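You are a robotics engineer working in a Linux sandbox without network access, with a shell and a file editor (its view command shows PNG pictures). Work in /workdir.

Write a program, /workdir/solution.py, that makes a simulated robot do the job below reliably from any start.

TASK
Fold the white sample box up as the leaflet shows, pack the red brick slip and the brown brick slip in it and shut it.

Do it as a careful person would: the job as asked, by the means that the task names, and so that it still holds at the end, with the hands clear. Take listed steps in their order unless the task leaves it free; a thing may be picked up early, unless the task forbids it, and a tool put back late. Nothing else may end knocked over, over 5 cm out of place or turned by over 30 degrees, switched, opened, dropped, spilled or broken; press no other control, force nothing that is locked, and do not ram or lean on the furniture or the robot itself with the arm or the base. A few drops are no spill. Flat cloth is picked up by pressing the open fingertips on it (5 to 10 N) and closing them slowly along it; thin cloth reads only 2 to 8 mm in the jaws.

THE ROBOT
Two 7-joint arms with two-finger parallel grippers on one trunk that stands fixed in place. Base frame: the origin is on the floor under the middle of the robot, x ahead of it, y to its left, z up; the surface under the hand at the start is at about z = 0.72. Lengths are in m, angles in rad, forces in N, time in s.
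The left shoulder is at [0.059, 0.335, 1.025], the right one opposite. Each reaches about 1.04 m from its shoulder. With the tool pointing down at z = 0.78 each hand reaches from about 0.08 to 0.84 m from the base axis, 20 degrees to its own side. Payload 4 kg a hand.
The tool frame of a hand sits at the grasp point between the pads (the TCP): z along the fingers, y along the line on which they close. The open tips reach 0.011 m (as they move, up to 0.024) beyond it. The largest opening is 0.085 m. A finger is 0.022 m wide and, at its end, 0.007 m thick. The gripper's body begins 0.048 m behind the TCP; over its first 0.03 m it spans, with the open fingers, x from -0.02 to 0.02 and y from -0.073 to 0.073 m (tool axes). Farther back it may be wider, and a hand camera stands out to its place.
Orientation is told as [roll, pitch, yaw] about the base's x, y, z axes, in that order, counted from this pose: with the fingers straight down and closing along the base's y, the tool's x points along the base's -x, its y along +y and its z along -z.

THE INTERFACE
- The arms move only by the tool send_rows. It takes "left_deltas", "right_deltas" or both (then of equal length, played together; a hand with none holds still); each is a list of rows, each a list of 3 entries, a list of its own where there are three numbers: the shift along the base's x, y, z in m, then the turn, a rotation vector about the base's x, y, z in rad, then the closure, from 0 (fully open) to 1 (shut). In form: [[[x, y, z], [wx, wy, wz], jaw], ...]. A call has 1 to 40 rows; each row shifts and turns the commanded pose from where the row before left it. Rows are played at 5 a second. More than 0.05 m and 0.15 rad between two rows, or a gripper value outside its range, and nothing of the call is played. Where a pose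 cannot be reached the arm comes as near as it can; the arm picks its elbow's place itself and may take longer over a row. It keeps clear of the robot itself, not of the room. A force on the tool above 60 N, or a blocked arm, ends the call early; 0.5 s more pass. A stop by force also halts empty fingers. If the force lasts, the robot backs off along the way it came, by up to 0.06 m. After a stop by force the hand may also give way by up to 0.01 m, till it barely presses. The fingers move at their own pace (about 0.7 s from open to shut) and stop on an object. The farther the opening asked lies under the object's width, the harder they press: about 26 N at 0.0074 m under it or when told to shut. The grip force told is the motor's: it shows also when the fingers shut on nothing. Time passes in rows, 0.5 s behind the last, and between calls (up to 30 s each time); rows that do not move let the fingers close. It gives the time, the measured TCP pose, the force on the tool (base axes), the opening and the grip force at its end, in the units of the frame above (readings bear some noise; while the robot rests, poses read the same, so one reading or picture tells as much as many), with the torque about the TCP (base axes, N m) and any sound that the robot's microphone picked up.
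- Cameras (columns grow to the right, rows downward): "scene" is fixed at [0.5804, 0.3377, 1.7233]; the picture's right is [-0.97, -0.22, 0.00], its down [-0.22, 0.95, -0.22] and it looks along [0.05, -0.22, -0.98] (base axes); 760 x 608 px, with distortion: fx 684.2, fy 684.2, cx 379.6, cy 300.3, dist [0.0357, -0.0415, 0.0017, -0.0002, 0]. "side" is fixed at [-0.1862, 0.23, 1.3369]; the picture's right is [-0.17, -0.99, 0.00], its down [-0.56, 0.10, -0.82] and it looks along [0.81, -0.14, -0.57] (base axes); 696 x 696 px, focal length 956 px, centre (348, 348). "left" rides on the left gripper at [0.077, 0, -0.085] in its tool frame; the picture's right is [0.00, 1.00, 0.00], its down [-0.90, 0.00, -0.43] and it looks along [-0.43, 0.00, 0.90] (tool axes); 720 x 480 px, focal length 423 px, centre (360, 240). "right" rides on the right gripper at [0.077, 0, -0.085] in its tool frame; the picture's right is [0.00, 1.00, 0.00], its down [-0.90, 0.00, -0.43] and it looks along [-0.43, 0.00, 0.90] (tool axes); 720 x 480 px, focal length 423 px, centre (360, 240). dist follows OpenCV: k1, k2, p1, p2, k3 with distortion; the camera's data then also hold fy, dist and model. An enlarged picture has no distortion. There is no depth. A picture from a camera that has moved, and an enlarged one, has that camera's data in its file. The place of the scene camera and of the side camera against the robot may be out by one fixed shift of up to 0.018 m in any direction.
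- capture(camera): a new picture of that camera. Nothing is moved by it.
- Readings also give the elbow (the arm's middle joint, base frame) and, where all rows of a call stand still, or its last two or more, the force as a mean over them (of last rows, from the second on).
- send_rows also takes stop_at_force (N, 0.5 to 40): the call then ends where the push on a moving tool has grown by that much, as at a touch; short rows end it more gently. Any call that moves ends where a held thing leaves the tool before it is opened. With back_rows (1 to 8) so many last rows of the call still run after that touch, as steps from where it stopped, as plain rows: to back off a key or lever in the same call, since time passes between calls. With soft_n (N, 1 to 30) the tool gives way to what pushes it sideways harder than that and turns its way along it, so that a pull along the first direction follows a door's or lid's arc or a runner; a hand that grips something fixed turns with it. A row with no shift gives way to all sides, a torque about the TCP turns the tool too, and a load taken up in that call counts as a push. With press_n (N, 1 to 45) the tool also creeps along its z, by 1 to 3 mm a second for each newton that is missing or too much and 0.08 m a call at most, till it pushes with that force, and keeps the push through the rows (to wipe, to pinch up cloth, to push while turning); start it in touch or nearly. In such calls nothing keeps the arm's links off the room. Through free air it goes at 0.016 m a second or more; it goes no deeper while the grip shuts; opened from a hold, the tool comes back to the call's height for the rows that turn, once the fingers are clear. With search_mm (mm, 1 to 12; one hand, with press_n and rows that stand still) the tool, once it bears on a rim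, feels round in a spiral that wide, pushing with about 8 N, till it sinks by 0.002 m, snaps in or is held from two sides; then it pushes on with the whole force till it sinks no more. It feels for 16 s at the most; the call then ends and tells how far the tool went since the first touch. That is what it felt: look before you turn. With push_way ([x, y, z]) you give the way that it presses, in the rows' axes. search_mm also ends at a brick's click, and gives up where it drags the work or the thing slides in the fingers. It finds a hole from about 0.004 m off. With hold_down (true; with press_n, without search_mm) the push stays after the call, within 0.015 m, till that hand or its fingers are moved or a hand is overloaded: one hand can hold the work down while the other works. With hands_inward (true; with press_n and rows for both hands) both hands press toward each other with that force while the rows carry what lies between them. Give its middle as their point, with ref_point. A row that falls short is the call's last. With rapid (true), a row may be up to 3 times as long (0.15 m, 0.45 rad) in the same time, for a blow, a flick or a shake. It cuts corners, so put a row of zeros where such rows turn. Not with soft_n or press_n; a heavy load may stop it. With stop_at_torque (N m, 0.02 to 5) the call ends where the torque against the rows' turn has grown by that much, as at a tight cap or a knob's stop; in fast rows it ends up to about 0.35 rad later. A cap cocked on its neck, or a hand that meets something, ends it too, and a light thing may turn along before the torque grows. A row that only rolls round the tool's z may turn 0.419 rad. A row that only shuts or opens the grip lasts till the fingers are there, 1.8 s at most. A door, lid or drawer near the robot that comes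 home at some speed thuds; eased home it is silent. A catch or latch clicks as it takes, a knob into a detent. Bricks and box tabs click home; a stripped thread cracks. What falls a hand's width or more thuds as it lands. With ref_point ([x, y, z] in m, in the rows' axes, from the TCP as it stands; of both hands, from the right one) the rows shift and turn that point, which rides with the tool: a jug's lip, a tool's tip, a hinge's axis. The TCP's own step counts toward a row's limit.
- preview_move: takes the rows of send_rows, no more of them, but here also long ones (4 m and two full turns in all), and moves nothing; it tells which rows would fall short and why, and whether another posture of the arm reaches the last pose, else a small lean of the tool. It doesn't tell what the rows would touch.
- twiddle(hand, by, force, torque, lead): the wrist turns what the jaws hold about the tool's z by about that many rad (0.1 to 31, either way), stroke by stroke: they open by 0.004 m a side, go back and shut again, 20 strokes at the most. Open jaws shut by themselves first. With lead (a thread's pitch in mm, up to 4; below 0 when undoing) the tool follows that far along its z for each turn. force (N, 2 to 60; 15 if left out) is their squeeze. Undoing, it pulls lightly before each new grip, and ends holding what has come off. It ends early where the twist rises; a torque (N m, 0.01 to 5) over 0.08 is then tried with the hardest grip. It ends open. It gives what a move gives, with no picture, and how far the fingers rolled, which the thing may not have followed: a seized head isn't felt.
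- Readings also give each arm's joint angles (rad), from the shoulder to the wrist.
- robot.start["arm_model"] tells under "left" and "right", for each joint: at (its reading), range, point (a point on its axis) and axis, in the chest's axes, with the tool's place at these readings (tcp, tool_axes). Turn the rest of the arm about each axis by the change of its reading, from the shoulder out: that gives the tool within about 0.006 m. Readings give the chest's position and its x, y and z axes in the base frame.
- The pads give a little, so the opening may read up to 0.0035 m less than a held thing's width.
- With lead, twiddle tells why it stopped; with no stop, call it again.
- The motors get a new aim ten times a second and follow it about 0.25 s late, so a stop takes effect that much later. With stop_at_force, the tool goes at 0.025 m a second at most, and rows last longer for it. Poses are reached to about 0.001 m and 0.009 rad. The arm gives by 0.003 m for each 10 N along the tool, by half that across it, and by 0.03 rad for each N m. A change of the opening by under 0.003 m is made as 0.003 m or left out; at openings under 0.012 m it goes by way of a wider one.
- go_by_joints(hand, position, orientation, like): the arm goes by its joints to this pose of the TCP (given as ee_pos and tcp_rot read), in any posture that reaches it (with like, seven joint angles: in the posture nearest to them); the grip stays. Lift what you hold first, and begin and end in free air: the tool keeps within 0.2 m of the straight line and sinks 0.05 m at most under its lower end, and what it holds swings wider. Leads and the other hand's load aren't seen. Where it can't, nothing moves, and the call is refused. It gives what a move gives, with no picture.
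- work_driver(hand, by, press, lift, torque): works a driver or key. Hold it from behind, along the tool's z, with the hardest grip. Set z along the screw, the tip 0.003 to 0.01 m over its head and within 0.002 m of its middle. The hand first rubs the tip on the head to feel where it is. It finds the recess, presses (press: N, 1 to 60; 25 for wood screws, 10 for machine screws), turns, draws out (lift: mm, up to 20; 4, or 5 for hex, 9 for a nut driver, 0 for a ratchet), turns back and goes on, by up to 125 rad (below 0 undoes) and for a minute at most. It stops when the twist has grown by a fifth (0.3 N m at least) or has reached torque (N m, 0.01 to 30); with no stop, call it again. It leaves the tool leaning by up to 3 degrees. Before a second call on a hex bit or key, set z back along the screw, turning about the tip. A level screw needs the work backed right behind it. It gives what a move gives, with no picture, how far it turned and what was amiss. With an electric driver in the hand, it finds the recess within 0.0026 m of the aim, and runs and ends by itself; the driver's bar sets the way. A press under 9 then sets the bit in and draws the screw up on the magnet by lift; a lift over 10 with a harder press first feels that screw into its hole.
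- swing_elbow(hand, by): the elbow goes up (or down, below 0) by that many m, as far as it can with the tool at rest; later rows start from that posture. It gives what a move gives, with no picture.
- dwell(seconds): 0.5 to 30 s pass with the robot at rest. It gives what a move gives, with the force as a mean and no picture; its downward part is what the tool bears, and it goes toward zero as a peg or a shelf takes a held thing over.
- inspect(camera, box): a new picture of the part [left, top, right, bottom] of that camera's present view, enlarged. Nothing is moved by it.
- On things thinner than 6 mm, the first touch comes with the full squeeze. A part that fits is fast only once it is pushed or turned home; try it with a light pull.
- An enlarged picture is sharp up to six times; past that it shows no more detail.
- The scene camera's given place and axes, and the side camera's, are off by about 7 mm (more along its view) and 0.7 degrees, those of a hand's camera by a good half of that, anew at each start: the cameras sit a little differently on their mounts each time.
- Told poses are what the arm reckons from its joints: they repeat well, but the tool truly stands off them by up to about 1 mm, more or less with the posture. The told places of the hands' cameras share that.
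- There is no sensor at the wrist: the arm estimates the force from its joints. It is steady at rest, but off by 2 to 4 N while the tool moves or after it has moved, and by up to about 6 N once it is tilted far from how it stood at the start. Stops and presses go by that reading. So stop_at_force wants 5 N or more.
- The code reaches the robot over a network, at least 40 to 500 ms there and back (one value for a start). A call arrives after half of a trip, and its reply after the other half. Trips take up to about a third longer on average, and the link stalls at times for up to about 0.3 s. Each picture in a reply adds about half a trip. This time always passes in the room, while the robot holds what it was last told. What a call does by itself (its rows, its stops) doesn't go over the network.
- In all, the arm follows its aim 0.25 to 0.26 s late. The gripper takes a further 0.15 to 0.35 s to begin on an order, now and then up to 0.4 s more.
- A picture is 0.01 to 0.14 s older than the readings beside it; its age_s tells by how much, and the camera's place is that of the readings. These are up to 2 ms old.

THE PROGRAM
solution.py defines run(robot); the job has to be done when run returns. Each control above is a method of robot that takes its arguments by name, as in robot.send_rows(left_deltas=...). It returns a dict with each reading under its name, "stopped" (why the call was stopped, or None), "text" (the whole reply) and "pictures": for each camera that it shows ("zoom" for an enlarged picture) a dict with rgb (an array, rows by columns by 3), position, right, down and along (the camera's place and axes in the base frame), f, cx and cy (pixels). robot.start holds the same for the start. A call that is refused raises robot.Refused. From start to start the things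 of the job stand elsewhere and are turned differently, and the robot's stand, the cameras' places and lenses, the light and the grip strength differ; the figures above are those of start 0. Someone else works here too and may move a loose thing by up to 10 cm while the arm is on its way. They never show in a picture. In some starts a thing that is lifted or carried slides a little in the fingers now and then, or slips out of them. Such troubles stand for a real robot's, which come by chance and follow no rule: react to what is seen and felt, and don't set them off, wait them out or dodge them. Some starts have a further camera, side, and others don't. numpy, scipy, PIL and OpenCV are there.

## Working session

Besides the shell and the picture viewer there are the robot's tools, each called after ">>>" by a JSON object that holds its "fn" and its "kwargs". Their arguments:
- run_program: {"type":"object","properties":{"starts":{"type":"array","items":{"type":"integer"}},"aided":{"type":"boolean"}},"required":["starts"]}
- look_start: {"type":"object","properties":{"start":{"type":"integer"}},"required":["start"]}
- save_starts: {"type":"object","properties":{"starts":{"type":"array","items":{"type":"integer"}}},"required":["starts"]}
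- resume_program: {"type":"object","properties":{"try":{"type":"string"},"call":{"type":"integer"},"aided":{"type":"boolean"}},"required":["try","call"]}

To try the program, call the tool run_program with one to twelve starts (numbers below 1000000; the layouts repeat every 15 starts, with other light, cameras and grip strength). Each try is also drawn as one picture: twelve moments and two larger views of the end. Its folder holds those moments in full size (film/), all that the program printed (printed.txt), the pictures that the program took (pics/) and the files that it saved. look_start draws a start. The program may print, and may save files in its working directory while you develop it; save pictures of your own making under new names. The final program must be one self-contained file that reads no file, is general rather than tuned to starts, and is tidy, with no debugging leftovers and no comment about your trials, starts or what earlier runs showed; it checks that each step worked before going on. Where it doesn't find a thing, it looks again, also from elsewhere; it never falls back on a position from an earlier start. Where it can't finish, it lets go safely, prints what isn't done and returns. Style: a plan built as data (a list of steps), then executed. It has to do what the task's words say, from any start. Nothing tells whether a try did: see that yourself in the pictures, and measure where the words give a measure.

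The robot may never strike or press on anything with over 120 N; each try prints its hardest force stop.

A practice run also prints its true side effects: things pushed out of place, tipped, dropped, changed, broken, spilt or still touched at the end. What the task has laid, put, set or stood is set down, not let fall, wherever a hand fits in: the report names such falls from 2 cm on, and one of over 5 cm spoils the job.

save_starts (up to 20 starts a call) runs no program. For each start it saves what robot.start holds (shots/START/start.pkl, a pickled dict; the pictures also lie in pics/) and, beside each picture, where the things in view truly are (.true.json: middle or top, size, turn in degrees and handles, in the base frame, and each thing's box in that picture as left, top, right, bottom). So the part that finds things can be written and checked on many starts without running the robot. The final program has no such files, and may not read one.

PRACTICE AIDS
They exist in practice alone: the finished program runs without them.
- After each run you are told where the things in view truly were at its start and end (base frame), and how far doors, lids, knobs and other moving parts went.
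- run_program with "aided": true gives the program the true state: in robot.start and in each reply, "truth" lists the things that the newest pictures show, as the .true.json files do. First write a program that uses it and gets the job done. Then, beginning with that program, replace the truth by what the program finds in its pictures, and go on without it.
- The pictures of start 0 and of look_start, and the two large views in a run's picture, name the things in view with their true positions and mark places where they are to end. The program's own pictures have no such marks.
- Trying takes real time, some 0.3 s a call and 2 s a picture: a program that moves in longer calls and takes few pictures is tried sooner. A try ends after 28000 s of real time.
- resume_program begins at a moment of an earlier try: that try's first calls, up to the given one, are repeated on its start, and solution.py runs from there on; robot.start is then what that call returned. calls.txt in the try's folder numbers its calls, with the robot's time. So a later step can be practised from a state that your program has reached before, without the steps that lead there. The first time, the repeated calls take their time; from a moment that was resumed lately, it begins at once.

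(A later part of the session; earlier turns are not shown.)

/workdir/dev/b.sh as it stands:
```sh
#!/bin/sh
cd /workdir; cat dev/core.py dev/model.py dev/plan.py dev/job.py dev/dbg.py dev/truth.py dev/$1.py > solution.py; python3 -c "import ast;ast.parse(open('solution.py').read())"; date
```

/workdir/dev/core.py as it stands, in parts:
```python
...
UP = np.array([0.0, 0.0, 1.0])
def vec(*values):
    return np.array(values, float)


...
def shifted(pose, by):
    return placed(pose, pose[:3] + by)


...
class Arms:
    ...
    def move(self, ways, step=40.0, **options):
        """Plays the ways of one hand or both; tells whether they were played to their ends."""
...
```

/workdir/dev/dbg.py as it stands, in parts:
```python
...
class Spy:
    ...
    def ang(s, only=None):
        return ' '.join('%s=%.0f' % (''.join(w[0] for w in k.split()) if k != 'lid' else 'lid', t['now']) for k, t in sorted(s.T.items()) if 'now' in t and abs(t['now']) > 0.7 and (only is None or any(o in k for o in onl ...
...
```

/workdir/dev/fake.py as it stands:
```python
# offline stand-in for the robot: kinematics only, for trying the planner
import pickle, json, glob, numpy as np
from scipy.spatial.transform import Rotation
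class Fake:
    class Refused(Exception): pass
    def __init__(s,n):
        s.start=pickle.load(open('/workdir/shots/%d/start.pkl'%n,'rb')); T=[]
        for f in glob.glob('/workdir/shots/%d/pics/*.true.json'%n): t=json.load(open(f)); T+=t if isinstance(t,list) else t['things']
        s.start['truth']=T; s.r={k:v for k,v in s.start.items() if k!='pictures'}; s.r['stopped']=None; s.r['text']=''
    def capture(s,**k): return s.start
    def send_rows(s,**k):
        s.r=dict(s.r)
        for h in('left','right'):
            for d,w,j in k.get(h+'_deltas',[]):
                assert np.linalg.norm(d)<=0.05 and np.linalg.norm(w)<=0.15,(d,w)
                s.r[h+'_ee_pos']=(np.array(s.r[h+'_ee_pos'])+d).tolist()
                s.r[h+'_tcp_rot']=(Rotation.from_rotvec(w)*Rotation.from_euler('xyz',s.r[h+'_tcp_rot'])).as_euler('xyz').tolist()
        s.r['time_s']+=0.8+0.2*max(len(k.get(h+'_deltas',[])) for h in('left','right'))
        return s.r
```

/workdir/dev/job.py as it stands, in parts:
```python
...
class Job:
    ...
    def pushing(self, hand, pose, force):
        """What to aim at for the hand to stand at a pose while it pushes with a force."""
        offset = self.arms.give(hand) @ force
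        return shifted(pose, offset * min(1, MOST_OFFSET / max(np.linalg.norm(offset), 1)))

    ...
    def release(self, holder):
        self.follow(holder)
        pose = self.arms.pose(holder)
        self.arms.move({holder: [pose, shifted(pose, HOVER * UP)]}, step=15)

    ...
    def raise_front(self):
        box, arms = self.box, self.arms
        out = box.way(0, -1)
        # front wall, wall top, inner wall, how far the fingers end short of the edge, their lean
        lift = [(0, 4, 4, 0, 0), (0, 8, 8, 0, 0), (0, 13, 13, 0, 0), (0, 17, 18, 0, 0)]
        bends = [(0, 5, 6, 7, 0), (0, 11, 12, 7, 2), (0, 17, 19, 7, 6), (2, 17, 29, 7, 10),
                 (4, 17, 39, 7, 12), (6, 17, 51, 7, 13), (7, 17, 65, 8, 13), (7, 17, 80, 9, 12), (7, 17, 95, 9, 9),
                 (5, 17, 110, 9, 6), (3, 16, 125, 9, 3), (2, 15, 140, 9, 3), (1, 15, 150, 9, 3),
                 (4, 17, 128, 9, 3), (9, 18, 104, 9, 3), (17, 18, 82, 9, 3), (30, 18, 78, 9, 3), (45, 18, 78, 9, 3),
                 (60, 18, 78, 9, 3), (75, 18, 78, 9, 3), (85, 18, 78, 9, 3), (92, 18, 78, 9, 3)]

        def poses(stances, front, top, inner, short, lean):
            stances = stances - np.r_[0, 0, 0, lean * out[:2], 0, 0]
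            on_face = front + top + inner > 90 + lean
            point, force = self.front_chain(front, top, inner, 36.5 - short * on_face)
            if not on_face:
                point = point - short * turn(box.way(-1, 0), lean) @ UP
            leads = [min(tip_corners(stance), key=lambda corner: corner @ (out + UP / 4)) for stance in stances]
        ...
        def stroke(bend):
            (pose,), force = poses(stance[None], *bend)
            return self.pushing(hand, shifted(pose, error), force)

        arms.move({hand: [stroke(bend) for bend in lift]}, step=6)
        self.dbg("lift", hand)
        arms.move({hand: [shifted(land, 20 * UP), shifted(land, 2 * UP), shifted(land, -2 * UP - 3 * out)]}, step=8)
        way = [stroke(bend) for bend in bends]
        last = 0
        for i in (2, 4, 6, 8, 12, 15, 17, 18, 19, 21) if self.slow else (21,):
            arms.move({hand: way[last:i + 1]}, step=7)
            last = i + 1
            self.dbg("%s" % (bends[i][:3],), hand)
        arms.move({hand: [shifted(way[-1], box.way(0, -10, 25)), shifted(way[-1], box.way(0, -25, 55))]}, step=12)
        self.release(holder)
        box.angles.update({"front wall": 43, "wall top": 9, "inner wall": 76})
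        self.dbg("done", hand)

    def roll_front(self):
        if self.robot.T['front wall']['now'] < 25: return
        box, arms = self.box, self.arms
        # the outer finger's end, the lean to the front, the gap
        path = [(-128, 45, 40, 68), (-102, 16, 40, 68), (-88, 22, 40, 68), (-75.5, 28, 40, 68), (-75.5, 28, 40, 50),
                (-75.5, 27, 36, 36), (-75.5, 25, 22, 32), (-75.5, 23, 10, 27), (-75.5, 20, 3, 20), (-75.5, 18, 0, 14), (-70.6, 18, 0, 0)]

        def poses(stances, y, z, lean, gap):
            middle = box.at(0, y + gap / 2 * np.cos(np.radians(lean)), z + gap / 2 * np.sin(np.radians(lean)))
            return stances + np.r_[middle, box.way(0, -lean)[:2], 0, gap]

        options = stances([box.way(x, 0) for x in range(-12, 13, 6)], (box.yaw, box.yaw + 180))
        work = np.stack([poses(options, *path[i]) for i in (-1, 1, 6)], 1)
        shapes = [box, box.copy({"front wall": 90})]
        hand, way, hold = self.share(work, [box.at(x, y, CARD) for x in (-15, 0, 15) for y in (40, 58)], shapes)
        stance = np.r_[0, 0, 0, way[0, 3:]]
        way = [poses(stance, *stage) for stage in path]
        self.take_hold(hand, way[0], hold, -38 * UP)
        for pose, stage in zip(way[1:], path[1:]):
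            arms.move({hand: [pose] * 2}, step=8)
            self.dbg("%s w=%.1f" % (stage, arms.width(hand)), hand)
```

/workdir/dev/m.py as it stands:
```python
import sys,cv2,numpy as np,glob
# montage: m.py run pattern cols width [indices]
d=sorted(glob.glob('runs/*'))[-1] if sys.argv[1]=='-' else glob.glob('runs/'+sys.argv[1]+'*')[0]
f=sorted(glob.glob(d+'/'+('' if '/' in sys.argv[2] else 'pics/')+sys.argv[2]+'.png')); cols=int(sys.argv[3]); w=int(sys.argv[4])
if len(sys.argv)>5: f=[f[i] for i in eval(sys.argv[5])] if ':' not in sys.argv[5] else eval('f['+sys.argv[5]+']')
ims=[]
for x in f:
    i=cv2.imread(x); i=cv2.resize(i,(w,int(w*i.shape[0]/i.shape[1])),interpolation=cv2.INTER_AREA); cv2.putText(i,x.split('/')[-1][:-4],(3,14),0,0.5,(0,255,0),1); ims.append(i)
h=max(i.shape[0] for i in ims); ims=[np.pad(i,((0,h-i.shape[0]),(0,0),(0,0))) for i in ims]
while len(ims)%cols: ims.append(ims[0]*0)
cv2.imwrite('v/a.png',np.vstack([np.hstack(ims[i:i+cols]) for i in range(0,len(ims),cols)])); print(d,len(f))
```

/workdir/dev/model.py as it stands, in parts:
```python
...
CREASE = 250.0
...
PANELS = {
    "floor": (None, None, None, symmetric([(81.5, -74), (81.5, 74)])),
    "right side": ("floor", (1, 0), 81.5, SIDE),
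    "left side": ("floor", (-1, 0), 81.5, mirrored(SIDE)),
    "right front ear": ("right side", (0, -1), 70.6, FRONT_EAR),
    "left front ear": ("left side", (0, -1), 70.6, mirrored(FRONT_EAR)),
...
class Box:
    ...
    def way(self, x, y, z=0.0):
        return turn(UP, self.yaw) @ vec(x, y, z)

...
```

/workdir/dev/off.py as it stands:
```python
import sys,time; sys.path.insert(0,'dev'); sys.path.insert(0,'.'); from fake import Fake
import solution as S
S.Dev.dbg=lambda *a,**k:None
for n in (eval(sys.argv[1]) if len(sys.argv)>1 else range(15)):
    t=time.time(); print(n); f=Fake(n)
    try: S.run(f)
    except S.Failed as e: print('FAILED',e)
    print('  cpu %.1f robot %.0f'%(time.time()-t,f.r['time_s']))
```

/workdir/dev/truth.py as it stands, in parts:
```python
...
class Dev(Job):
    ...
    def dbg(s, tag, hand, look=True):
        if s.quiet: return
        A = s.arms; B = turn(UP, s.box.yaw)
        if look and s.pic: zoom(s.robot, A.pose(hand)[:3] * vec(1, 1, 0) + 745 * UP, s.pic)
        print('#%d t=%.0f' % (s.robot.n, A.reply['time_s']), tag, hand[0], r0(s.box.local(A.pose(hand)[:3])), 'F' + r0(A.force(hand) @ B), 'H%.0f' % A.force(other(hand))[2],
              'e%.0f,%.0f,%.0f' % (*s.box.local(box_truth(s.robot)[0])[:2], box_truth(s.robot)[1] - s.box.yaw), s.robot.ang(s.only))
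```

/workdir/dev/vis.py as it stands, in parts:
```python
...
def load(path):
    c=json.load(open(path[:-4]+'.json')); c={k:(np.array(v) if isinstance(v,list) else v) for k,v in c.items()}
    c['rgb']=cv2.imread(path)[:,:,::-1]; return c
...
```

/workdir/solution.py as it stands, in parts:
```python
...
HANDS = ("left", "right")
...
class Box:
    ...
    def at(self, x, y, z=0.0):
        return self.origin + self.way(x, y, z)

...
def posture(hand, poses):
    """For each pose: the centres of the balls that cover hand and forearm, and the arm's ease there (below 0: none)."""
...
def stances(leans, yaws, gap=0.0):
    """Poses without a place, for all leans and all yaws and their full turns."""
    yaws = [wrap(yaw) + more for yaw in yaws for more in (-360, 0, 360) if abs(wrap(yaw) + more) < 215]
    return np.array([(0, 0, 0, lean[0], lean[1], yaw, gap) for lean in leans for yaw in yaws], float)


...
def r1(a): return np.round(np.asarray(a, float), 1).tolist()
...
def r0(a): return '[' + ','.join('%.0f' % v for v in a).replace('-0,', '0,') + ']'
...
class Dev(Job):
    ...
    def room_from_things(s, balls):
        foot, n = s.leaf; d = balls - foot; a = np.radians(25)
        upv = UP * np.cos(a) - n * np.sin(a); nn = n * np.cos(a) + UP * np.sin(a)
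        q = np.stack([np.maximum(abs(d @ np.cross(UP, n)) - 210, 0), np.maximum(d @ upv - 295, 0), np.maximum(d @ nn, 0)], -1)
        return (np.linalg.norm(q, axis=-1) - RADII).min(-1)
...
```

>>> {"fn": "resume_program", "kwargs": {"try": "024_start0", "call": 34, "aided": true}}

```text
start 0: the program ran to its end; ended at 127 s after 31 calls; force stops 0; side effects: none; picture: runs/028_start0/film.png
truly, at the start (base frame, m): white sample box middle [0.588, 0.101, 0.721], turned -33.0 degrees; red brick slip middle [0.321, 0.01, 0.73], turned -124.0 degrees; white sample box inside top [0.589, 0.103, 0.723], turned -33.0 degrees; brown brick slip middle [0.49, -0.16, 0.73], turned 125.0 degrees; white sample box inner wall middle [0.512, -0.016, 0.721], turned to 0.0 degrees (shut 90.0, open 0.0); white sample box wall top middle [0.525, 0.003, 0.721], turned to 0.0 degrees (shut 90.0, open 0.0); white sample box right front ear middle [0.621, -0.033, 0.721], turned to 0.0 degrees (shut 90.0, open 0.0); white sample box front wall middle [0.537, 0.022, 0.721], turned to -0.0 degrees (shut 90.0, open 0.0); white sample box left front ear middle [0.452, 0.076, 0.721], turned to 0.0 degrees (shut 90.0, open 0.0); white sample box right side middle [0.673, 0.046, 0.721], turned to 0.0 degrees (shut 90.0, open 0.0); white sample box left back ear middle [0.554, 0.234, 0.721], turned to 0.0 degrees (shut 90.0, open 0.0); white sample box left side middle [0.503, 0.156, 0.721], turned to 0.0 degrees (shut 90.0, open 0.0); white sample box left lid wing middle [0.612, 0.306, 0.721], turned to 0.0 degrees (shut 90.0, open 0.0); white sample box back wall middle [0.639, 0.18, 0.721], turned to -0.0 degrees (shut 90.0, open 0.0); leaflet middle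 [0.879, -0.05, 0.853], turned -144.0 degrees; white sample box lid middle [0.687, 0.254, 0.721], turned to 0.0 degrees (shut 90.0, open 0.0)
truly, at the end (base frame, m): white sample box middle [0.588, 0.102, 0.721], turned -33.0 degrees; red brick slip middle [0.321, 0.01, 0.73], turned -124.0 degrees; white sample box inside top [0.589, 0.103, 0.723], turned -33.0 degrees; brown brick slip middle [0.49, -0.16, 0.73], turned 125.0 degrees; white sample box back wall middle [0.64, 0.18, 0.722], turned to 0.0 degrees (shut 90.0, open 0.0); white sample box left back ear middle [0.57, 0.202, 0.749], turned to 83.0 degrees (shut 90.0, open 0.0); white sample box right back ear middle [0.687, 0.125, 0.749], turned to 82.6 degrees (shut 90.0, open 0.0); white sample box inner wall middle [0.521, 0.0, 0.742], turned to 76.7 degrees (shut 90.0, open 0.0); white sample box right front ear middle [0.606, 0.003, 0.75], turned to 85.1 degrees (shut 90.0, open 0.0); white sample box left side middle [0.513, 0.151, 0.739], turned to 63.5 degrees (shut 90.0, open 0.0); white sample box left front ear middle [0.492, 0.081, 0.75], turned to 91.4 degrees (shut 90.0, open 0.0); white sample box right side middle [0.664, 0.052, 0.739], turned to 63.1 degrees (shut 90.0, open 0.0); white sample box front wall middle [0.537, 0.023, 0.722], turned to 0.6 degrees (shut 90.0, open 0.0); white sample box wall top middle [0.524, 0.004, 0.722], turned to 6.1 degrees (shut 90.0, open 0.0); white sample box lid middle [0.688, 0.254, 0.722], turned to -0.0 degrees (shut 90.0, open 0.0); white sample box left lid wing middle [0.613, 0.307, 0.722], turned to -0.0 degrees (shut 90.0, open 0.0)
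truly, parts that move: white sample box inner wall turns from 90 (shut) to 0 (open) degrees: 0 at the start, 0 to 150.7 on the way, 76.7 at the end; white sample box wall top turns from 90 (shut) to 0 (open) degrees: 0 at the start, 0 to 17.7 on the way, 6.1 at the end; white sample box right front ear turns from 90 (shut) to 0 (open) degrees: 0 at the start, 0 to 85.2 on the way, 85.1 at the end; white sample box front wall turns from 90 (shut) to 0 (open) degrees: -0 at the start, -0.2 to 5.2 on the way, 0.6 at the end; white sample box left front ear turns from 90 (shut) to 0 (open) degrees: 0 at the start, 0 to 91.4 on the way, 91.4 at the end; white sample box right side turns from 90 (shut) to 0 (open) degrees: 0 at the start, 0 to 63.1 on the way, 63.1 at the end; white sample box left back ear turns from 90 (shut) to 0 (open) degrees: 0 at the start, 0 to 83 on the way, 83 at the end; white sample box left side turns from 90 (shut) to 0 (open) degrees: 0 at the start, 0 to 63.5 on the way, 63.5 at the end
  share right [-0.0, -167.1, 1.1] [4.5, -4.1, -123.0, 0.0] hold [-0.0, 58.0, 7.9] [11.0, 19.1, 30.0, 0.0] room 36.2
  travel room 10.4 legs 3
#5 t=104 edge [-0.1, -0.2, 0.3] r [1,-168,2] F[-1,-19,4] H36 e1,-0,0 lfe=91 ls=64 rfe=85 rs=63
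#7 t=106 lift r [1,-160,25] F[1,-17,7] H36 e0,1,0 iw=20 lfe=91 ls=64 rfe=85 rs=63 wt=17
#10 t=110 (0, 17, 19) r [1,-160,21] F[0,-18,7] H37 e0,1,0 iw=20 lfe=91 ls=64 rfe=85 rs=63 wt=16
#12 t=112 (4, 17, 39) r [1,-148,34] F[1,-9,4] H36 e0,1,0 iw=45 lfe=91 ls=64 rfe=85 rs=63 wt=18
#14 t=113 (7, 17, 65) r [1,-132,41] F[2,-5,4] H37 e0,1,0 fw=4 iw=68 lfe=91 ls=64 rfe=85 rs=63 wt=18
#16 t=114 (7, 17, 95) r [1,-115,37] F[-1,-3,3] H36 e0,1,0 fw=5 iw=100 lfe=91 ls=64 rfe=85 rs=63 wt=16
#18 t=116 (1, 15, 150) r [0,-97,15] F[1,-1,4] H37 e0,1,0 iw=151 lfe=91 ls=64 rfe=85 rs=63 wt=15
#20 t=118 (17, 18, 82) r [0,-111,45] F[0,1,-0] H37 e0,1,0 iw=77 lfe=91 ls=64 rfe=85 rs=63 wt=6
#22 t=119 (45, 18, 78) r [-1,-93,54] F[-1,0,2] H37 e0,1,0 iw=77 lfe=91 ls=64 rfe=85 rs=63 wt=6
#24 t=120 (60, 18, 78) r [-1,-80,52] F[0,-1,3] H37 e0,1,0 iw=77 lfe=91 ls=64 rfe=85 rs=63 wt=6
#26 t=121 (75, 18, 78) r [-1,-69,49] F[1,-1,1] H37 e0,1,0 iw=77 lfe=91 ls=64 rfe=85 rs=63 wt=6
#28 t=123 (92, 18, 78) r [-1,-57,40] F[1,-2,2] H37 e0,1,0 iw=77 lfe=91 ls=64 rfe=85 rs=63 wt=6
#31 t=126 done r [0,-82,95] F[0,0,0] H0 e0,0,0 iw=77 lfe=91 ls=64 rfe=85 rs=63 wt=6
```

```bash
cd /workdir; python3 dev/m.py - '*zoom' 6 260
```

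```text
runs/028_start0 13
```

View /workdir/v/a.png

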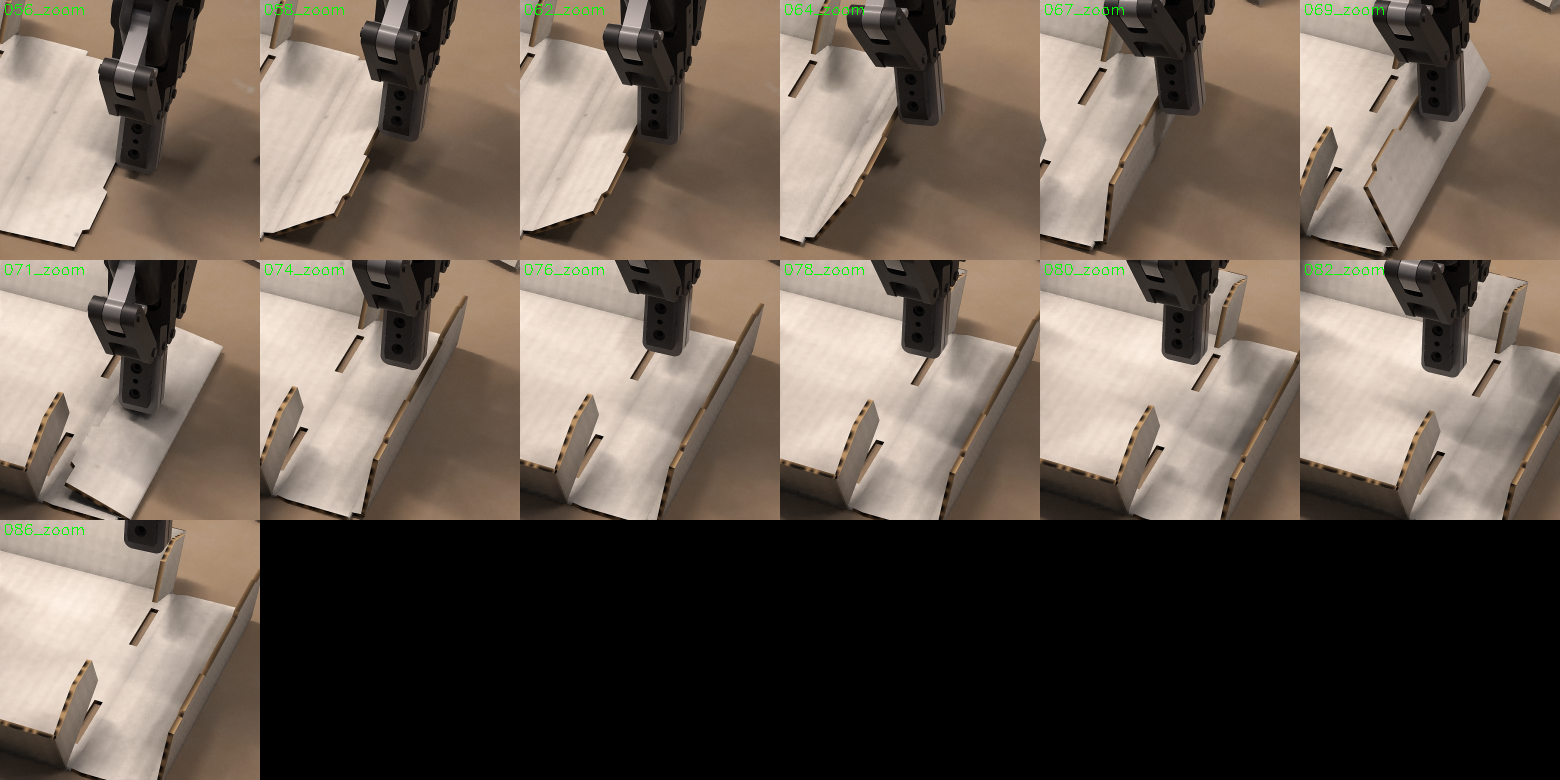

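```bash
cd /workdir; python3 - <<'E'
s=open('/workdir/dev/job.py').read()
s=s.replace("""(1, 15, 150, 9, 3),
                 (4, 17, 128, 9, 3), (9, 18, 104, 9, 3), (17, 18, 82, 9, 3), (30, 18, 78, 9, 3), (45, 18, 78, 9, 3),
                 (60, 18, 78, 9, 3), (75, 18, 78, 9, 3), (85, 18, 78, 9, 3), (92, 18, 78, 9, 3)]""","""(1, 15, 152, 9, 3),
                 (2, 15, 120, 9, 0), (2, 12, 90, 9, 0)]""")
i=s.index("        last = 0\n        for i in (2, 4, 6"); j=s.index("        self.release(holder)\n        box.angles.update({\"front wall\": 43")
s=s[:i]+'''        arms.move({hand: way}, step=7)
        self.dbg("creased", hand)

        def apex(angle, squeeze, upward=0.0):
            c, s = np.cos(np.radians(angle)), np.sin(np.radians(angle))
            bend = CREASE / 40 * min(angle / 18, 1)
            pose = shifted(edge, box.way(0, 82.5 - 47.5 * c, 47.5 * s) + error * vec(1, 1, 0))
            return self.pushing(hand, pose, box.way(0, squeeze * c + bend * s, bend * c - squeeze * s + upward))

        behind = shifted(apex(0, 0), 12 * out)
        arms.move({hand: [shifted(behind, 28 * UP), shifted(behind, 3 * UP), apex(0, -6, -3), apex(0, 20, -3)]}, step=8)
        self.dbg("apex", hand)
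        arms.move({hand: [apex(angle, 20) for angle in (7, 15, 24, 34, 42)]}, step=6)
        self.dbg("prised", hand)
        arms.move({hand: [shifted(behind, 35 * UP), shifted(behind, 60 * UP)]}, step=12)
'''+s[j:]
s=s.replace('{"front wall": 43, "wall top": 9, "inner wall": 76}','{"front wall": 16, "wall top": 6, "inner wall": 77}')
s=s.replace("['now'] < 25: return","['now'] < 8: return")
s=s.replace("path = [(-128, 45, 40, 68), (-102, 16, 40, 68), (-88, 22, 40, 68), (-75.5, 28, 40, 68),","path = [(-150, 40, 40, 68), (-126, 8, 40, 68), (-113, 8, 40, 68), (-102, 21, 40, 68), (-88, 27, 40, 68), (-75.5, 28, 40, 68),")
s=s.replace("for i in (-1, 1, 6)], 1)","for i in (-1, 1, 8)], 1)")
open('/workdir/dev/job.py','w').write(s)
s=open('/workdir/dev/truth.py').read()
s=s.replace("s.robot.ang(s.only))","s.changed())")
s+='''    seen = {}
    def changed(s):
        now = dict(w.split('=') for w in s.robot.ang().split()); out = ' '.join(k + '=' + now.get(k, '0') for k in sorted({**s.seen, **now}) if now.get(k) != s.seen.get(k)); s.seen = now
        return out
'''
open('/workdir/dev/truth.py','w').write(s)
E
dev/b.sh e4; python3 dev/off.py "[0]"
```

```text
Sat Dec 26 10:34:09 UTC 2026
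0
  share right [-0.0, -167.1, 0.4] [-0.5, -0.8, 57.0, 0.0] hold [-15.0, 58.0, 5.4] [6.0, 10.4, -60.0, 0.0] room 38.5
  travel room 45.0 legs 3
  cpu 1.2 robot 28
```

>>> {"fn": "resume_program", "kwargs": {"try": "024_start0", "call": 34, "aided": true}}

```text
start 0: the program crashed; ended at 120 s after 17 calls; force stops 0; side effects: none; picture: runs/029_start0/film.png
truly, at the start (base frame, m): white sample box middle [0.588, 0.101, 0.721], turned -33.0 degrees; red brick slip middle [0.321, 0.01, 0.73], turned -124.0 degrees; white sample box inside top [0.589, 0.103, 0.723], turned -33.0 degrees; brown brick slip middle [0.49, -0.16, 0.73], turned 125.0 degrees; white sample box inner wall middle [0.512, -0.016, 0.721], turned to 0.0 degrees (shut 90.0, open 0.0); white sample box wall top middle [0.525, 0.003, 0.721], turned to 0.0 degrees (shut 90.0, open 0.0); white sample box right front ear middle [0.621, -0.033, 0.721], turned to 0.0 degrees (shut 90.0, open 0.0); white sample box front wall middle [0.537, 0.022, 0.721], turned to -0.0 degrees (shut 90.0, open 0.0); white sample box left front ear middle [0.452, 0.076, 0.721], turned to 0.0 degrees (shut 90.0, open 0.0); white sample box right side middle [0.673, 0.046, 0.721], turned to 0.0 degrees (shut 90.0, open 0.0); white sample box left back ear middle [0.554, 0.234, 0.721], turned to 0.0 degrees (shut 90.0, open 0.0); white sample box left side middle [0.503, 0.156, 0.721], turned to 0.0 degrees (shut 90.0, open 0.0); white sample box left lid wing middle [0.612, 0.306, 0.721], turned to 0.0 degrees (shut 90.0, open 0.0); white sample box back wall middle [0.639, 0.18, 0.721], turned to -0.0 degrees (shut 90.0, open 0.0); leaflet middle [0.879, -0.05, 0.853], turned -144.0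 degrees; white sample box lid middle [0.687, 0.254, 0.721], turned to 0.0 degrees (shut 90.0, open 0.0)
truly, at the end (base frame, m): white sample box middle [0.588, 0.103, 0.721], turned -34.0 degrees; red brick slip middle [0.321, 0.01, 0.73], turned -124.0 degrees; white sample box inside top [0.589, 0.105, 0.723], turned -34.0 degrees; brown brick slip middle [0.49, -0.16, 0.73], turned 125.0 degrees; white sample box back wall middle [0.641, 0.181, 0.722], turned to 0.0 degrees (shut 90.0, open 0.0); white sample box inner wall middle [0.524, 0.009, 0.756], turned to 74.7 degrees (shut 90.0, open 0.0); white sample box right back ear middle [0.688, 0.124, 0.749], turned to 82.6 degrees (shut 90.0, open 0.0); white sample box wall top middle [0.524, 0.009, 0.736], turned to 4.9 degrees (shut 90.0, open 0.0); white sample box left back ear middle [0.571, 0.204, 0.749], turned to 83.0 degrees (shut 90.0, open 0.0); white sample box front wall middle [0.536, 0.027, 0.728], turned to 19.4 degrees (shut 90.0, open 0.0); white sample box right side middle [0.663, 0.052, 0.739], turned to 63.1 degrees (shut 90.0, open 0.0); white sample box right front ear middle [0.604, 0.005, 0.75], turned to 85.1 degrees (shut 90.0, open 0.0); white sample box left front ear middle [0.492, 0.084, 0.75], turned to 91.4 degrees (shut 90.0, open 0.0); white sample box left side middle [0.513, 0.154, 0.739], turned to 63.5 degrees (shut 90.0, open 0.0); white sample box lid middle [0.691, 0.254, 0.722], turned to -0.0 degrees (shut 90.0, open 0.0); white sample box right lid wing middle [0.768, 0.204, 0.722], turned to -0.0 degrees (shut 90.0, open 0.0)
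truly, parts that move: white sample box inner wall turns from 90 (shut) to 0 (open) degrees: 0 at the start, 0 to 102.1 on the way, 74.7 at the end; white sample box wall top turns from 90 (shut) to 0 (open) degrees: 0 at the start, 0 to 16.7 on the way, 4.9 at the end; white sample box right front ear turns from 90 (shut) to 0 (open) degrees: 0 at the start, 0 to 85.2 on the way, 85.1 at the end; white sample box front wall turns from 90 (shut) to 0 (open) degrees: -0 at the start, -0.2 to 46 on the way, 19.4 at the end; white sample box left front ear turns from 90 (shut) to 0 (open) degrees: 0 at the start, 0 to 91.4 on the way, 91.4 at the end; white sample box right side turns from 90 (shut) to 0 (open) degrees: 0 at the start, 0 to 63.1 on the way, 63.1 at the end; white sample box left back ear turns from 90 (shut) to 0 (open) degrees: 0 at the start, 0 to 83 on the way, 83 at the end; white sample box left side turns from 90 (shut) to 0 (open) degrees: 0 at the start, 0 to 63.5 on the way, 63.5 at the end
  share right [-0.0, -167.1, 0.4] [-0.5, -0.8, 57.0, 0.0] hold [15.0, 58.0, 5.7] [10.4, 6.0, 0.0, 0.0] room 39.8
  travel room 10.4 legs 3
#5 t=101 edge [-0.0, -0.1, 0.6] r [0,-167,1] F[2,-20,6] H36 e0,0,-1 lbe=83 lfe=91 ls=64 rbe=83 rfe=85 rs=63
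#7 t=102 lift r [-1,-158,26] F[-2,-18,8] H36 e-1,2,-1 iw=21 wt=17
#10 t=112 creased r [-1,-120,32] F[-2,-3,-1] H36 e-1,2,-1 fw=1 iw=102 wt=7
#12 t=115 apex r [1,-130,1] F[3,-19,2] H36 e-1,2,-1 fw=0 iw=86 wt=5
#14 t=117 prised r [1,-114,35] F[1,-13,8] H36 e-1,3,-1 fw=46 iw=78 wt=8
#17 t=120 done r [1,-145,61] F[-1,2,1] H-1 e-1,0,-1 fw=19 iw=75 wt=5
Traceback (most recent call last):
  File "solution.py", line 707, in run
    J.roll_front()
    ~~~~~~~~~~~~^^
  File "solution.py", line 635, in roll_front
    hand, way, hold = self.share(work, [box.at(x, y, CARD) for x in (-15, 0, 15) for y in (40, 58)], shapes)
                      ~~~~~~~~~~^^^^^^^^^^^^^^^^^^^^^^^^^^^^^^^^^^^^^^^^^^^^^^^^^^^^^^^^^^^^^^^^^^^^^^^^^^^^
  File "solution.py", line 371, in share
    raise Failed("the hands find no room")
<run_path>.Failed: the hands find no room
```

```bash
cd /workdir; python3 dev/m.py - '*zoom' 6 260
```

```text
runs/029_start0 6
```

View /workdir/v/a.png

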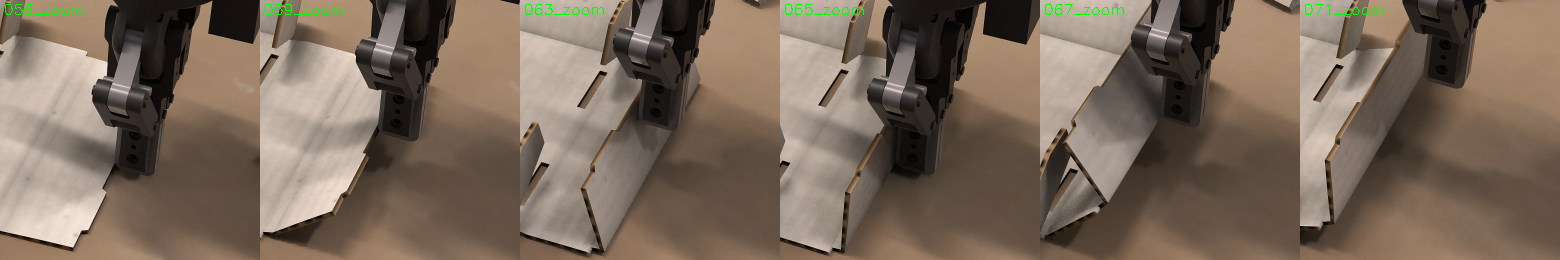

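```bash
cd /workdir; sed -i 's/        shapes = \[box, box.copy({"front wall": 90})\]/        shapes = [box.copy({"front wall": 0, "wall top": 0, "inner wall": 0})]/' dev/job.py; cat > dev/e5.py <<'E'
def run(robot):
    J = Dev(robot); J.pic = 70
    J.box.angles.update({k: 64 if 'side' in k else 85 for k in PANELS if 'side' in k or 'ear' in k})
    J.roll_front()
E
tail -4 runs/029_start0/calls.txt | cut -c1-100; dev/b.sh e5
```

```text
48 117.0 s inspect
49 119.0 s send_rows
50 120.3 s send_rows
51 120.4 s inspect
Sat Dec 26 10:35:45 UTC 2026
```

>>> {"fn": "resume_program", "kwargs": {"try": "029_start0", "call": 51, "aided": true}}

```text
start 0: the program crashed; ended at 120 s after 0 calls; force stops 0; side effects: none; picture: runs/030_start0/film.png
truly, at the start (base frame, m): white sample box middle [0.588, 0.101, 0.721], turned -33.0 degrees; red brick slip middle [0.321, 0.01, 0.73], turned -124.0 degrees; white sample box inside top [0.589, 0.103, 0.723], turned -33.0 degrees; brown brick slip middle [0.49, -0.16, 0.73], turned 125.0 degrees; white sample box inner wall middle [0.512, -0.016, 0.721], turned to 0.0 degrees (shut 90.0, open 0.0); white sample box wall top middle [0.525, 0.003, 0.721], turned to 0.0 degrees (shut 90.0, open 0.0); white sample box right front ear middle [0.621, -0.033, 0.721], turned to 0.0 degrees (shut 90.0, open 0.0); white sample box front wall middle [0.537, 0.022, 0.721], turned to -0.0 degrees (shut 90.0, open 0.0); white sample box left front ear middle [0.452, 0.076, 0.721], turned to 0.0 degrees (shut 90.0, open 0.0); white sample box right side middle [0.673, 0.046, 0.721], turned to 0.0 degrees (shut 90.0, open 0.0); white sample box left back ear middle [0.554, 0.234, 0.721], turned to 0.0 degrees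 (shut 90.0, open 0.0); white sample box left side middle [0.503, 0.156, 0.721], turned to 0.0 degrees (shut 90.0, open 0.0); white sample box left lid wing middle [0.612, 0.306, 0.721], turned to 0.0 degrees (shut 90.0, open 0.0); white sample box back wall middle [0.639, 0.18, 0.721], turned to -0.0 degrees (shut 90.0, open 0.0); leaflet middle [0.879, -0.05, 0.853], turned -144.0 degrees; white sample box lid middle [0.687, 0.254, 0.721], turned to 0.0 degrees (shut 90.0, open 0.0)
truly, at the end (base frame, m): white sample box middle [0.588, 0.103, 0.721], turned -34.0 degrees; red brick slip middle [0.321, 0.01, 0.73], turned -124.0 degrees; white sample box inside top [0.589, 0.105, 0.723], turned -34.0 degrees; brown brick slip middle [0.49, -0.16, 0.73], turned 125.0 degrees; white sample box back wall middle [0.641, 0.181, 0.722], turned to 0.0 degrees (shut 90.0, open 0.0); white sample box inner wall middle [0.524, 0.009, 0.756], turned to 74.7 degrees (shut 90.0, open 0.0); white sample box right back ear middle [0.688, 0.124, 0.749], turned to 82.6 degrees (shut 90.0, open 0.0); white sample box wall top middle [0.524, 0.009, 0.736], turned to 4.9 degrees (shut 90.0, open 0.0); white sample box left back ear middle [0.571, 0.204, 0.749], turned to 83.0 degrees (shut 90.0, open 0.0); white sample box front wall middle [0.536, 0.027, 0.728], turned to 19.4 degrees (shut 90.0, open 0.0); white sample box right side middle [0.663, 0.052, 0.739], turned to 63.1 degrees (shut 90.0, open 0.0); white sample box right front ear middle [0.604, 0.005, 0.75], turned to 85.1 degrees (shut 90.0, open 0.0); white sample box left front ear middle [0.492, 0.084, 0.75], turned to 91.4 degrees (shut 90.0, open 0.0); white sample box left side middle [0.513, 0.154, 0.739],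 turned to 63.5 degrees (shut 90.0, open 0.0); white sample box lid middle [0.691, 0.254, 0.722], turned to -0.0 degrees (shut 90.0, open 0.0); white sample box right lid wing middle [0.768, 0.204, 0.722], turned to -0.0 degrees (shut 90.0, open 0.0)
truly, parts that move: white sample box inner wall turns from 90 (shut) to 0 (open) degrees: 0 at the start, 0 to 102.1 on the way, 74.7 at the end; white sample box wall top turns from 90 (shut) to 0 (open) degrees: 0 at the start, 0 to 16.7 on the way, 4.9 at the end; white sample box right front ear turns from 90 (shut) to 0 (open) degrees: 0 at the start, 0 to 85.2 on the way, 85.1 at the end; white sample box front wall turns from 90 (shut) to 0 (open) degrees: -0 at the start, -0.2 to 46 on the way, 19.4 at the end; white sample box left front ear turns from 90 (shut) to 0 (open) degrees: 0 at the start, 0 to 91.4 on the way, 91.4 at the end; white sample box right side turns from 90 (shut) to 0 (open) degrees: 0 at the start, 0 to 63.1 on the way, 63.1 at the end; white sample box left back ear turns from 90 (shut) to 0 (open) degrees: 0 at the start, 0 to 83 on the way, 83 at the end; white sample box left side turns from 90 (shut) to 0 (open) degrees: 0 at the start, 0 to 63.5 on the way, 63.5 at the end
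Traceback (most recent call last):
  File "solution.py", line 706, in run
    J.roll_front()
    ~~~~~~~~~~~~^^
  File "solution.py", line 635, in roll_front
    hand, way, hold = self.share(work, [box.at(x, y, CARD) for x in (-15, 0, 15) for y in (40, 58)], shapes)
                      ~~~~~~~~~~^^^^^^^^^^^^^^^^^^^^^^^^^^^^^^^^^^^^^^^^^^^^^^^^^^^^^^^^^^^^^^^^^^^^^^^^^^^^
  File "solution.py", line 371, in share
    raise Failed("the hands find no room")
<run_path>.Failed: the hands find no room
```

```bash
cd /workdir; python3 dev/m.py - '*zoom' 6 260
```

```text
runs/030_start0 1
```

View /workdir/v/a.png

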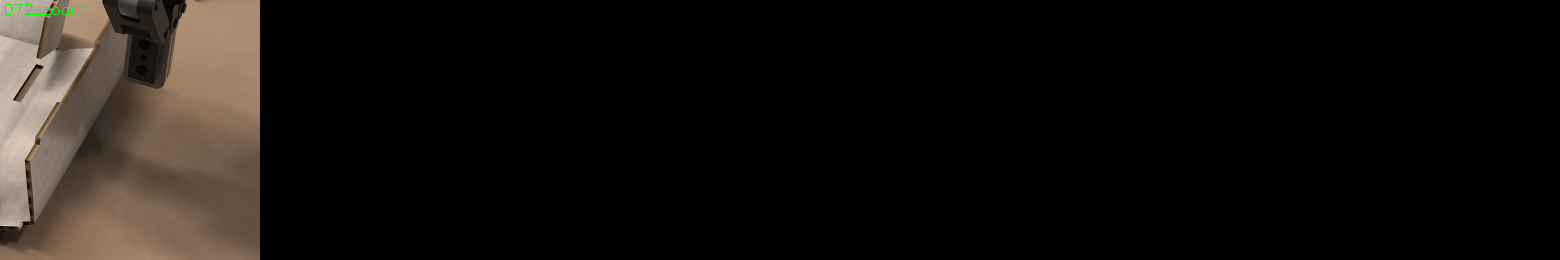

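```bash
cd /workdir; cat > /tmp/t.py <<'E'
import sys; sys.path.insert(0,'dev'); sys.path.insert(0,'.')
from fake import Fake
from solution import *
for n in (0,1,7,13,4):
  J=Dev(Fake(n)); box=J.box; print(n, r1(box.origin), box.yaw)
  for hand in HANDS:
    for lean in (20,30,40):
      o=stances([box.way(x,0) for x in (-12,0,12)],(box.yaw,box.yaw+180))
      gap=68;y,z=-126,8
      p=o+np.r_[box.at(0, y + gap / 2 * np.cos(np.radians(lean)), z + gap / 2 * np.sin(np.radians(lean))), box.way(0, -lean)[:2], 0, gap]
      b,e=posture(hand,p); print('  ',hand,lean,r0(e), r0(p[:3,5]), '%.0f'%J.room_from_things(b).min())
E
python3 /tmp/t.py
```

```text
0 [588.0, 101.0, 720.0] -33.0
   left 20 [26,-2,-28,44,-4,-26,31,-5,-25] [-33,-213,147] 70
   left 30 [36,3,-33,45,1,-31,26,0,-30] [-33,-213,147] 69
   left 40 [47,8,-38,36,6,-36,19,4,-34] [-33,-213,147] 70
   right 20 [-1,-88,-1,8,-80,8,23,-74,4] [-33,-213,147] 70
   right 30 [-74,-85,-74,3,-77,3,18,-71,-14] [-33,-213,147] 69
   right 40 [-72,-82,-72,-35,-74,-35,-1,-67,-1] [-33,-213,147] 70
1 [573.0, 22.0, 720.0] -76.0
   left 20 [1,1,19,-15,38,-21] [-76,104,-76] 101
   left 30 [-6,-6,22,6,38,-5] [-76,104,-76] 101
   left 40 [-11,-11,22,0,41,-2] [-76,104,-76] 101
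   right 20 [-9,21,-6,4,-7,-10] [-76,104,-76] 101
   right 30 [0,19,-13,-13,-74,-74] [-76,104,-76] 101
   right 40 [-1,-1,-34,-34,-66,-66] [-76,104,-76] 101
7 [568.0, 129.0, 720.0] -18.0
   left 20 [34,12,-42,46,9,-39,26,4,-37] [-18,-198,162] 78
   left 30 [46,17,-47,36,14,-44,16,9,-41] [-18,-198,162] 77
   left 40 [38,21,-51,25,17,-47,5,5,-45] [-18,-198,162] 77
   right 20 [-1,-70,-1,16,-64,1,34,-59,-2] [-18,-198,162] 78
   right 30 [-29,-66,-29,12,-60,-4,29,-55,-18] [-18,-198,162] 77
   right 40 [-42,-61,-42,-1,-55,-1,25,-51,7] [-18,-198,162] 77
13 [587.0, 51.0, 720.0] -97.0
   left 20 [-44,-44,2,-19,19,-15] [-97,83,-97] 219
   left 30 [-73,-73,-20,-20,19,7] [-97,83,-97] 225
   left 40 [-66,-66,-35,-35,-3,-3] [-97,83,-97] 231
   right 20 [-14,42,-18,22,-13,3] [-97,83,-97] 219
   right 30 [-13,40,2,22,4,4] [-97,83,-97] 225
   right 40 [3,42,6,24,-10,-10] [-97,83,-97] 231
4 [550.0, 57.0, 720.0] -53.0
   left 20 [14,-12,32,-13,45,-13] [-53,127,-53] 78
   left 30 [24,-19,37,-19,42,-18] [-53,127,-53] 77
   left 40 [30,-25,45,-24,37,-23] [-53,127,-53] 77
   right 20 [-4,7,-5,-5,5,-4] [-53,127,-53] 78
   right 30 [-24,-24,-75,-75,-33,-33] [-53,127,-53] 77
   right 40 [-47,-47,-77,-77,-54,-54] [-53,127,-53] 77
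```

```bash
cd /workdir; python3 - <<'E'
s=open('/workdir/dev/job.py').read()
i=s.index("        path = [(-150, 40"); j=s.index("        def poses(stances, y, z")
s=s[:i]+'''        path = [(-142, 50, 22, 62), (-128, 8, 22, 62), (-114, 8, 22, 62), (-107, 20, 22, 62), (-98, 30, 22, 62), (-87, 35, 22, 62),
                (-75.5, 38, 22, 62), (-75.5, 39, 22, 32), (-75.5, 30, 20, 32), (-75.5, 24, 14, 29), (-75.5, 19, 7, 24),
                (-75.5, 16, 2, 18), (-75.5, 14, 0, 13), (-70.6, 14, 0, 0)]

'''+s[j:]
s=s.replace("for i in (-1, 1, 8)], 1)","for i in (-1, 1, 6)], 1)").replace("for x in range(-12, 13, 6)], (box.yaw","for x in range(-18, 19, 6)], (box.yaw")
s=s.replace("        if self.robot.T['front wall']['now'] < 8: return\n","")
s=s.replace("""            arms.move({hand: [pose] * 2}, step=8)
            self.dbg(""","""            arms.move({hand: [pose] * 2}, step=8)
            if stage[0] > -100: self.dbg(""")
open('/workdir/dev/job.py','w').write(s)
E
dev/b.sh e5; python3 dev/off.py "range(15)" | grep -v cpu | cut -c1-150; python3 -c "
import pickle;s=pickle.load(open('shots/0/start.pkl','rb'));print(s['arm_model']['left']['range'],s['arm_model']['right']['range'])"
```

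```text
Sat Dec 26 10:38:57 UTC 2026
0
  share right [0.0, -70.6, 14.0] [0.0, 0.0, 147.0, 0.0] hold [-15.0, 58.0, 5.4] [6.0, 10.4, -60.0, 0.0] room 34.0
  travel room 45.0 legs 3
1
  share right [0.0, -70.6, 14.0] [0.0, 0.0, 104.0, 0.0] hold [-0.0, 58.0, 7.9] [11.0, 19.1, -90.0, 0.0] room 33.9
  travel room 45.0 legs 3
2
  share right [-0.0, -70.6, 14.0] [0.0, 0.0, 107.0, 0.0] hold [0.0, 58.0, 7.9] [11.0, 19.1, 90.0, 0.0] room 36.1
  travel room 45.0 legs 3
3
  share right [-0.0, -70.6, 14.0] [-3.0, 5.2, 120.0, 0.0] hold [-15.0, 58.0, 5.7] [6.0, 10.4, -90.0, 0.0] room 33.6
  travel room 45.0 legs 3
4
  share right [0.0, -70.6, 14.0] [-10.8, 14.4, 127.0, 0.0] hold [-0.0, 58.0, 7.9] [11.0, 19.1, -90.0, 0.0] room 41.0
  travel room 45.0 legs 3
5
  share right [-0.0, -70.6, 14.0] [0.0, 0.0, 117.0, 0.0] hold [-15.0, 58.0, 5.4] [10.4, 6.0, -90.0, 0.0] room 34.0
  travel room 45.0 legs 3
6
  share right [-0.0, -70.6, 14.0] [8.9, -8.0, -42.0, 0.0] hold [-15.0, 58.0, 5.7] [0.0, 12.0, -60.0, 0.0] room 36.0
  travel room 45.0 legs 3
7
  share right [-0.0, -70.6, 14.0] [0.0, 0.0, -18.0, 0.0] hold [0.0, 58.0, 5.4] [6.0, 10.4, -60.0, 0.0] room 35.3
  travel room 45.0 legs 3
8
  share right [-0.0, -70.6, 14.0] [0.0, 0.0, 112.0, 0.0] hold [-15.0, 58.0, 5.7] [6.0, 10.4, -90.0, 0.0] room 33.4
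  travel room 45.0 legs 3
9
  share right [0.0, -70.6, 14.0] [0.0, 0.0, 133.0, 0.0] hold [0.0, 58.0, 5.4] [10.4, 6.0, -90.0, 0.0] room 35.8
  travel room 45.0 legs 3
10
  share right [-0.0, -70.6, 14.0] [0.0, 0.0, 113.0, 0.0] hold [-15.0, 58.0, 5.7] [6.0, 10.4, -90.0, 0.0] room 34.1
  travel room 3.5 legs 3
11
  share right [-0.0, -70.6, 14.0] [0.0, 0.0, 108.0, 0.0] hold [-0.0, 58.0, 7.9] [11.0, 19.1, -90.0, 0.0] room 36.9
  travel room 20.3 legs 4
12
  share right [-0.0, -70.6, 14.0] [4.5, -4.0, 138.0, 0.0] hold [-15.0, 58.0, 5.7] [0.0, 12.0, -60.0, 0.0] room 34.8
  travel room 45.0 legs 3
13
  share right [-0.0, -70.6, 14.0] [0.0, 0.0, 83.0, 0.0] hold [0.0, 58.0, 7.1] [11.0, 19.1, -120.0, 0.0] room 31.7
  travel room 39.4 legs 3
14
  share right [-0.0, -70.6, 14.0] [0.0, 0.0, 128.0, 0.0] hold [-15.0, 58.0, 5.4] [10.4, 6.0, 90.0, 0.0] room 40.3
  travel room 45.0 legs 3
[[-3.05433, 3.05433], [-2.19911, 2.19911], [-3.05433, 3.05433], [0.03491, 2.53073], [-3.05433, 3.05433], [-2.04204, 2.04204], [-3.05433, 3.05433]] [[-3.05433, 3.05433], [-2.19911, 2.19911], [-3.05433, 3.05433], [0.03491, 2.53073], [-3.05433, 3.05433], [-2.04204, 2.04204], [-3.05433, 3.05433]]
```

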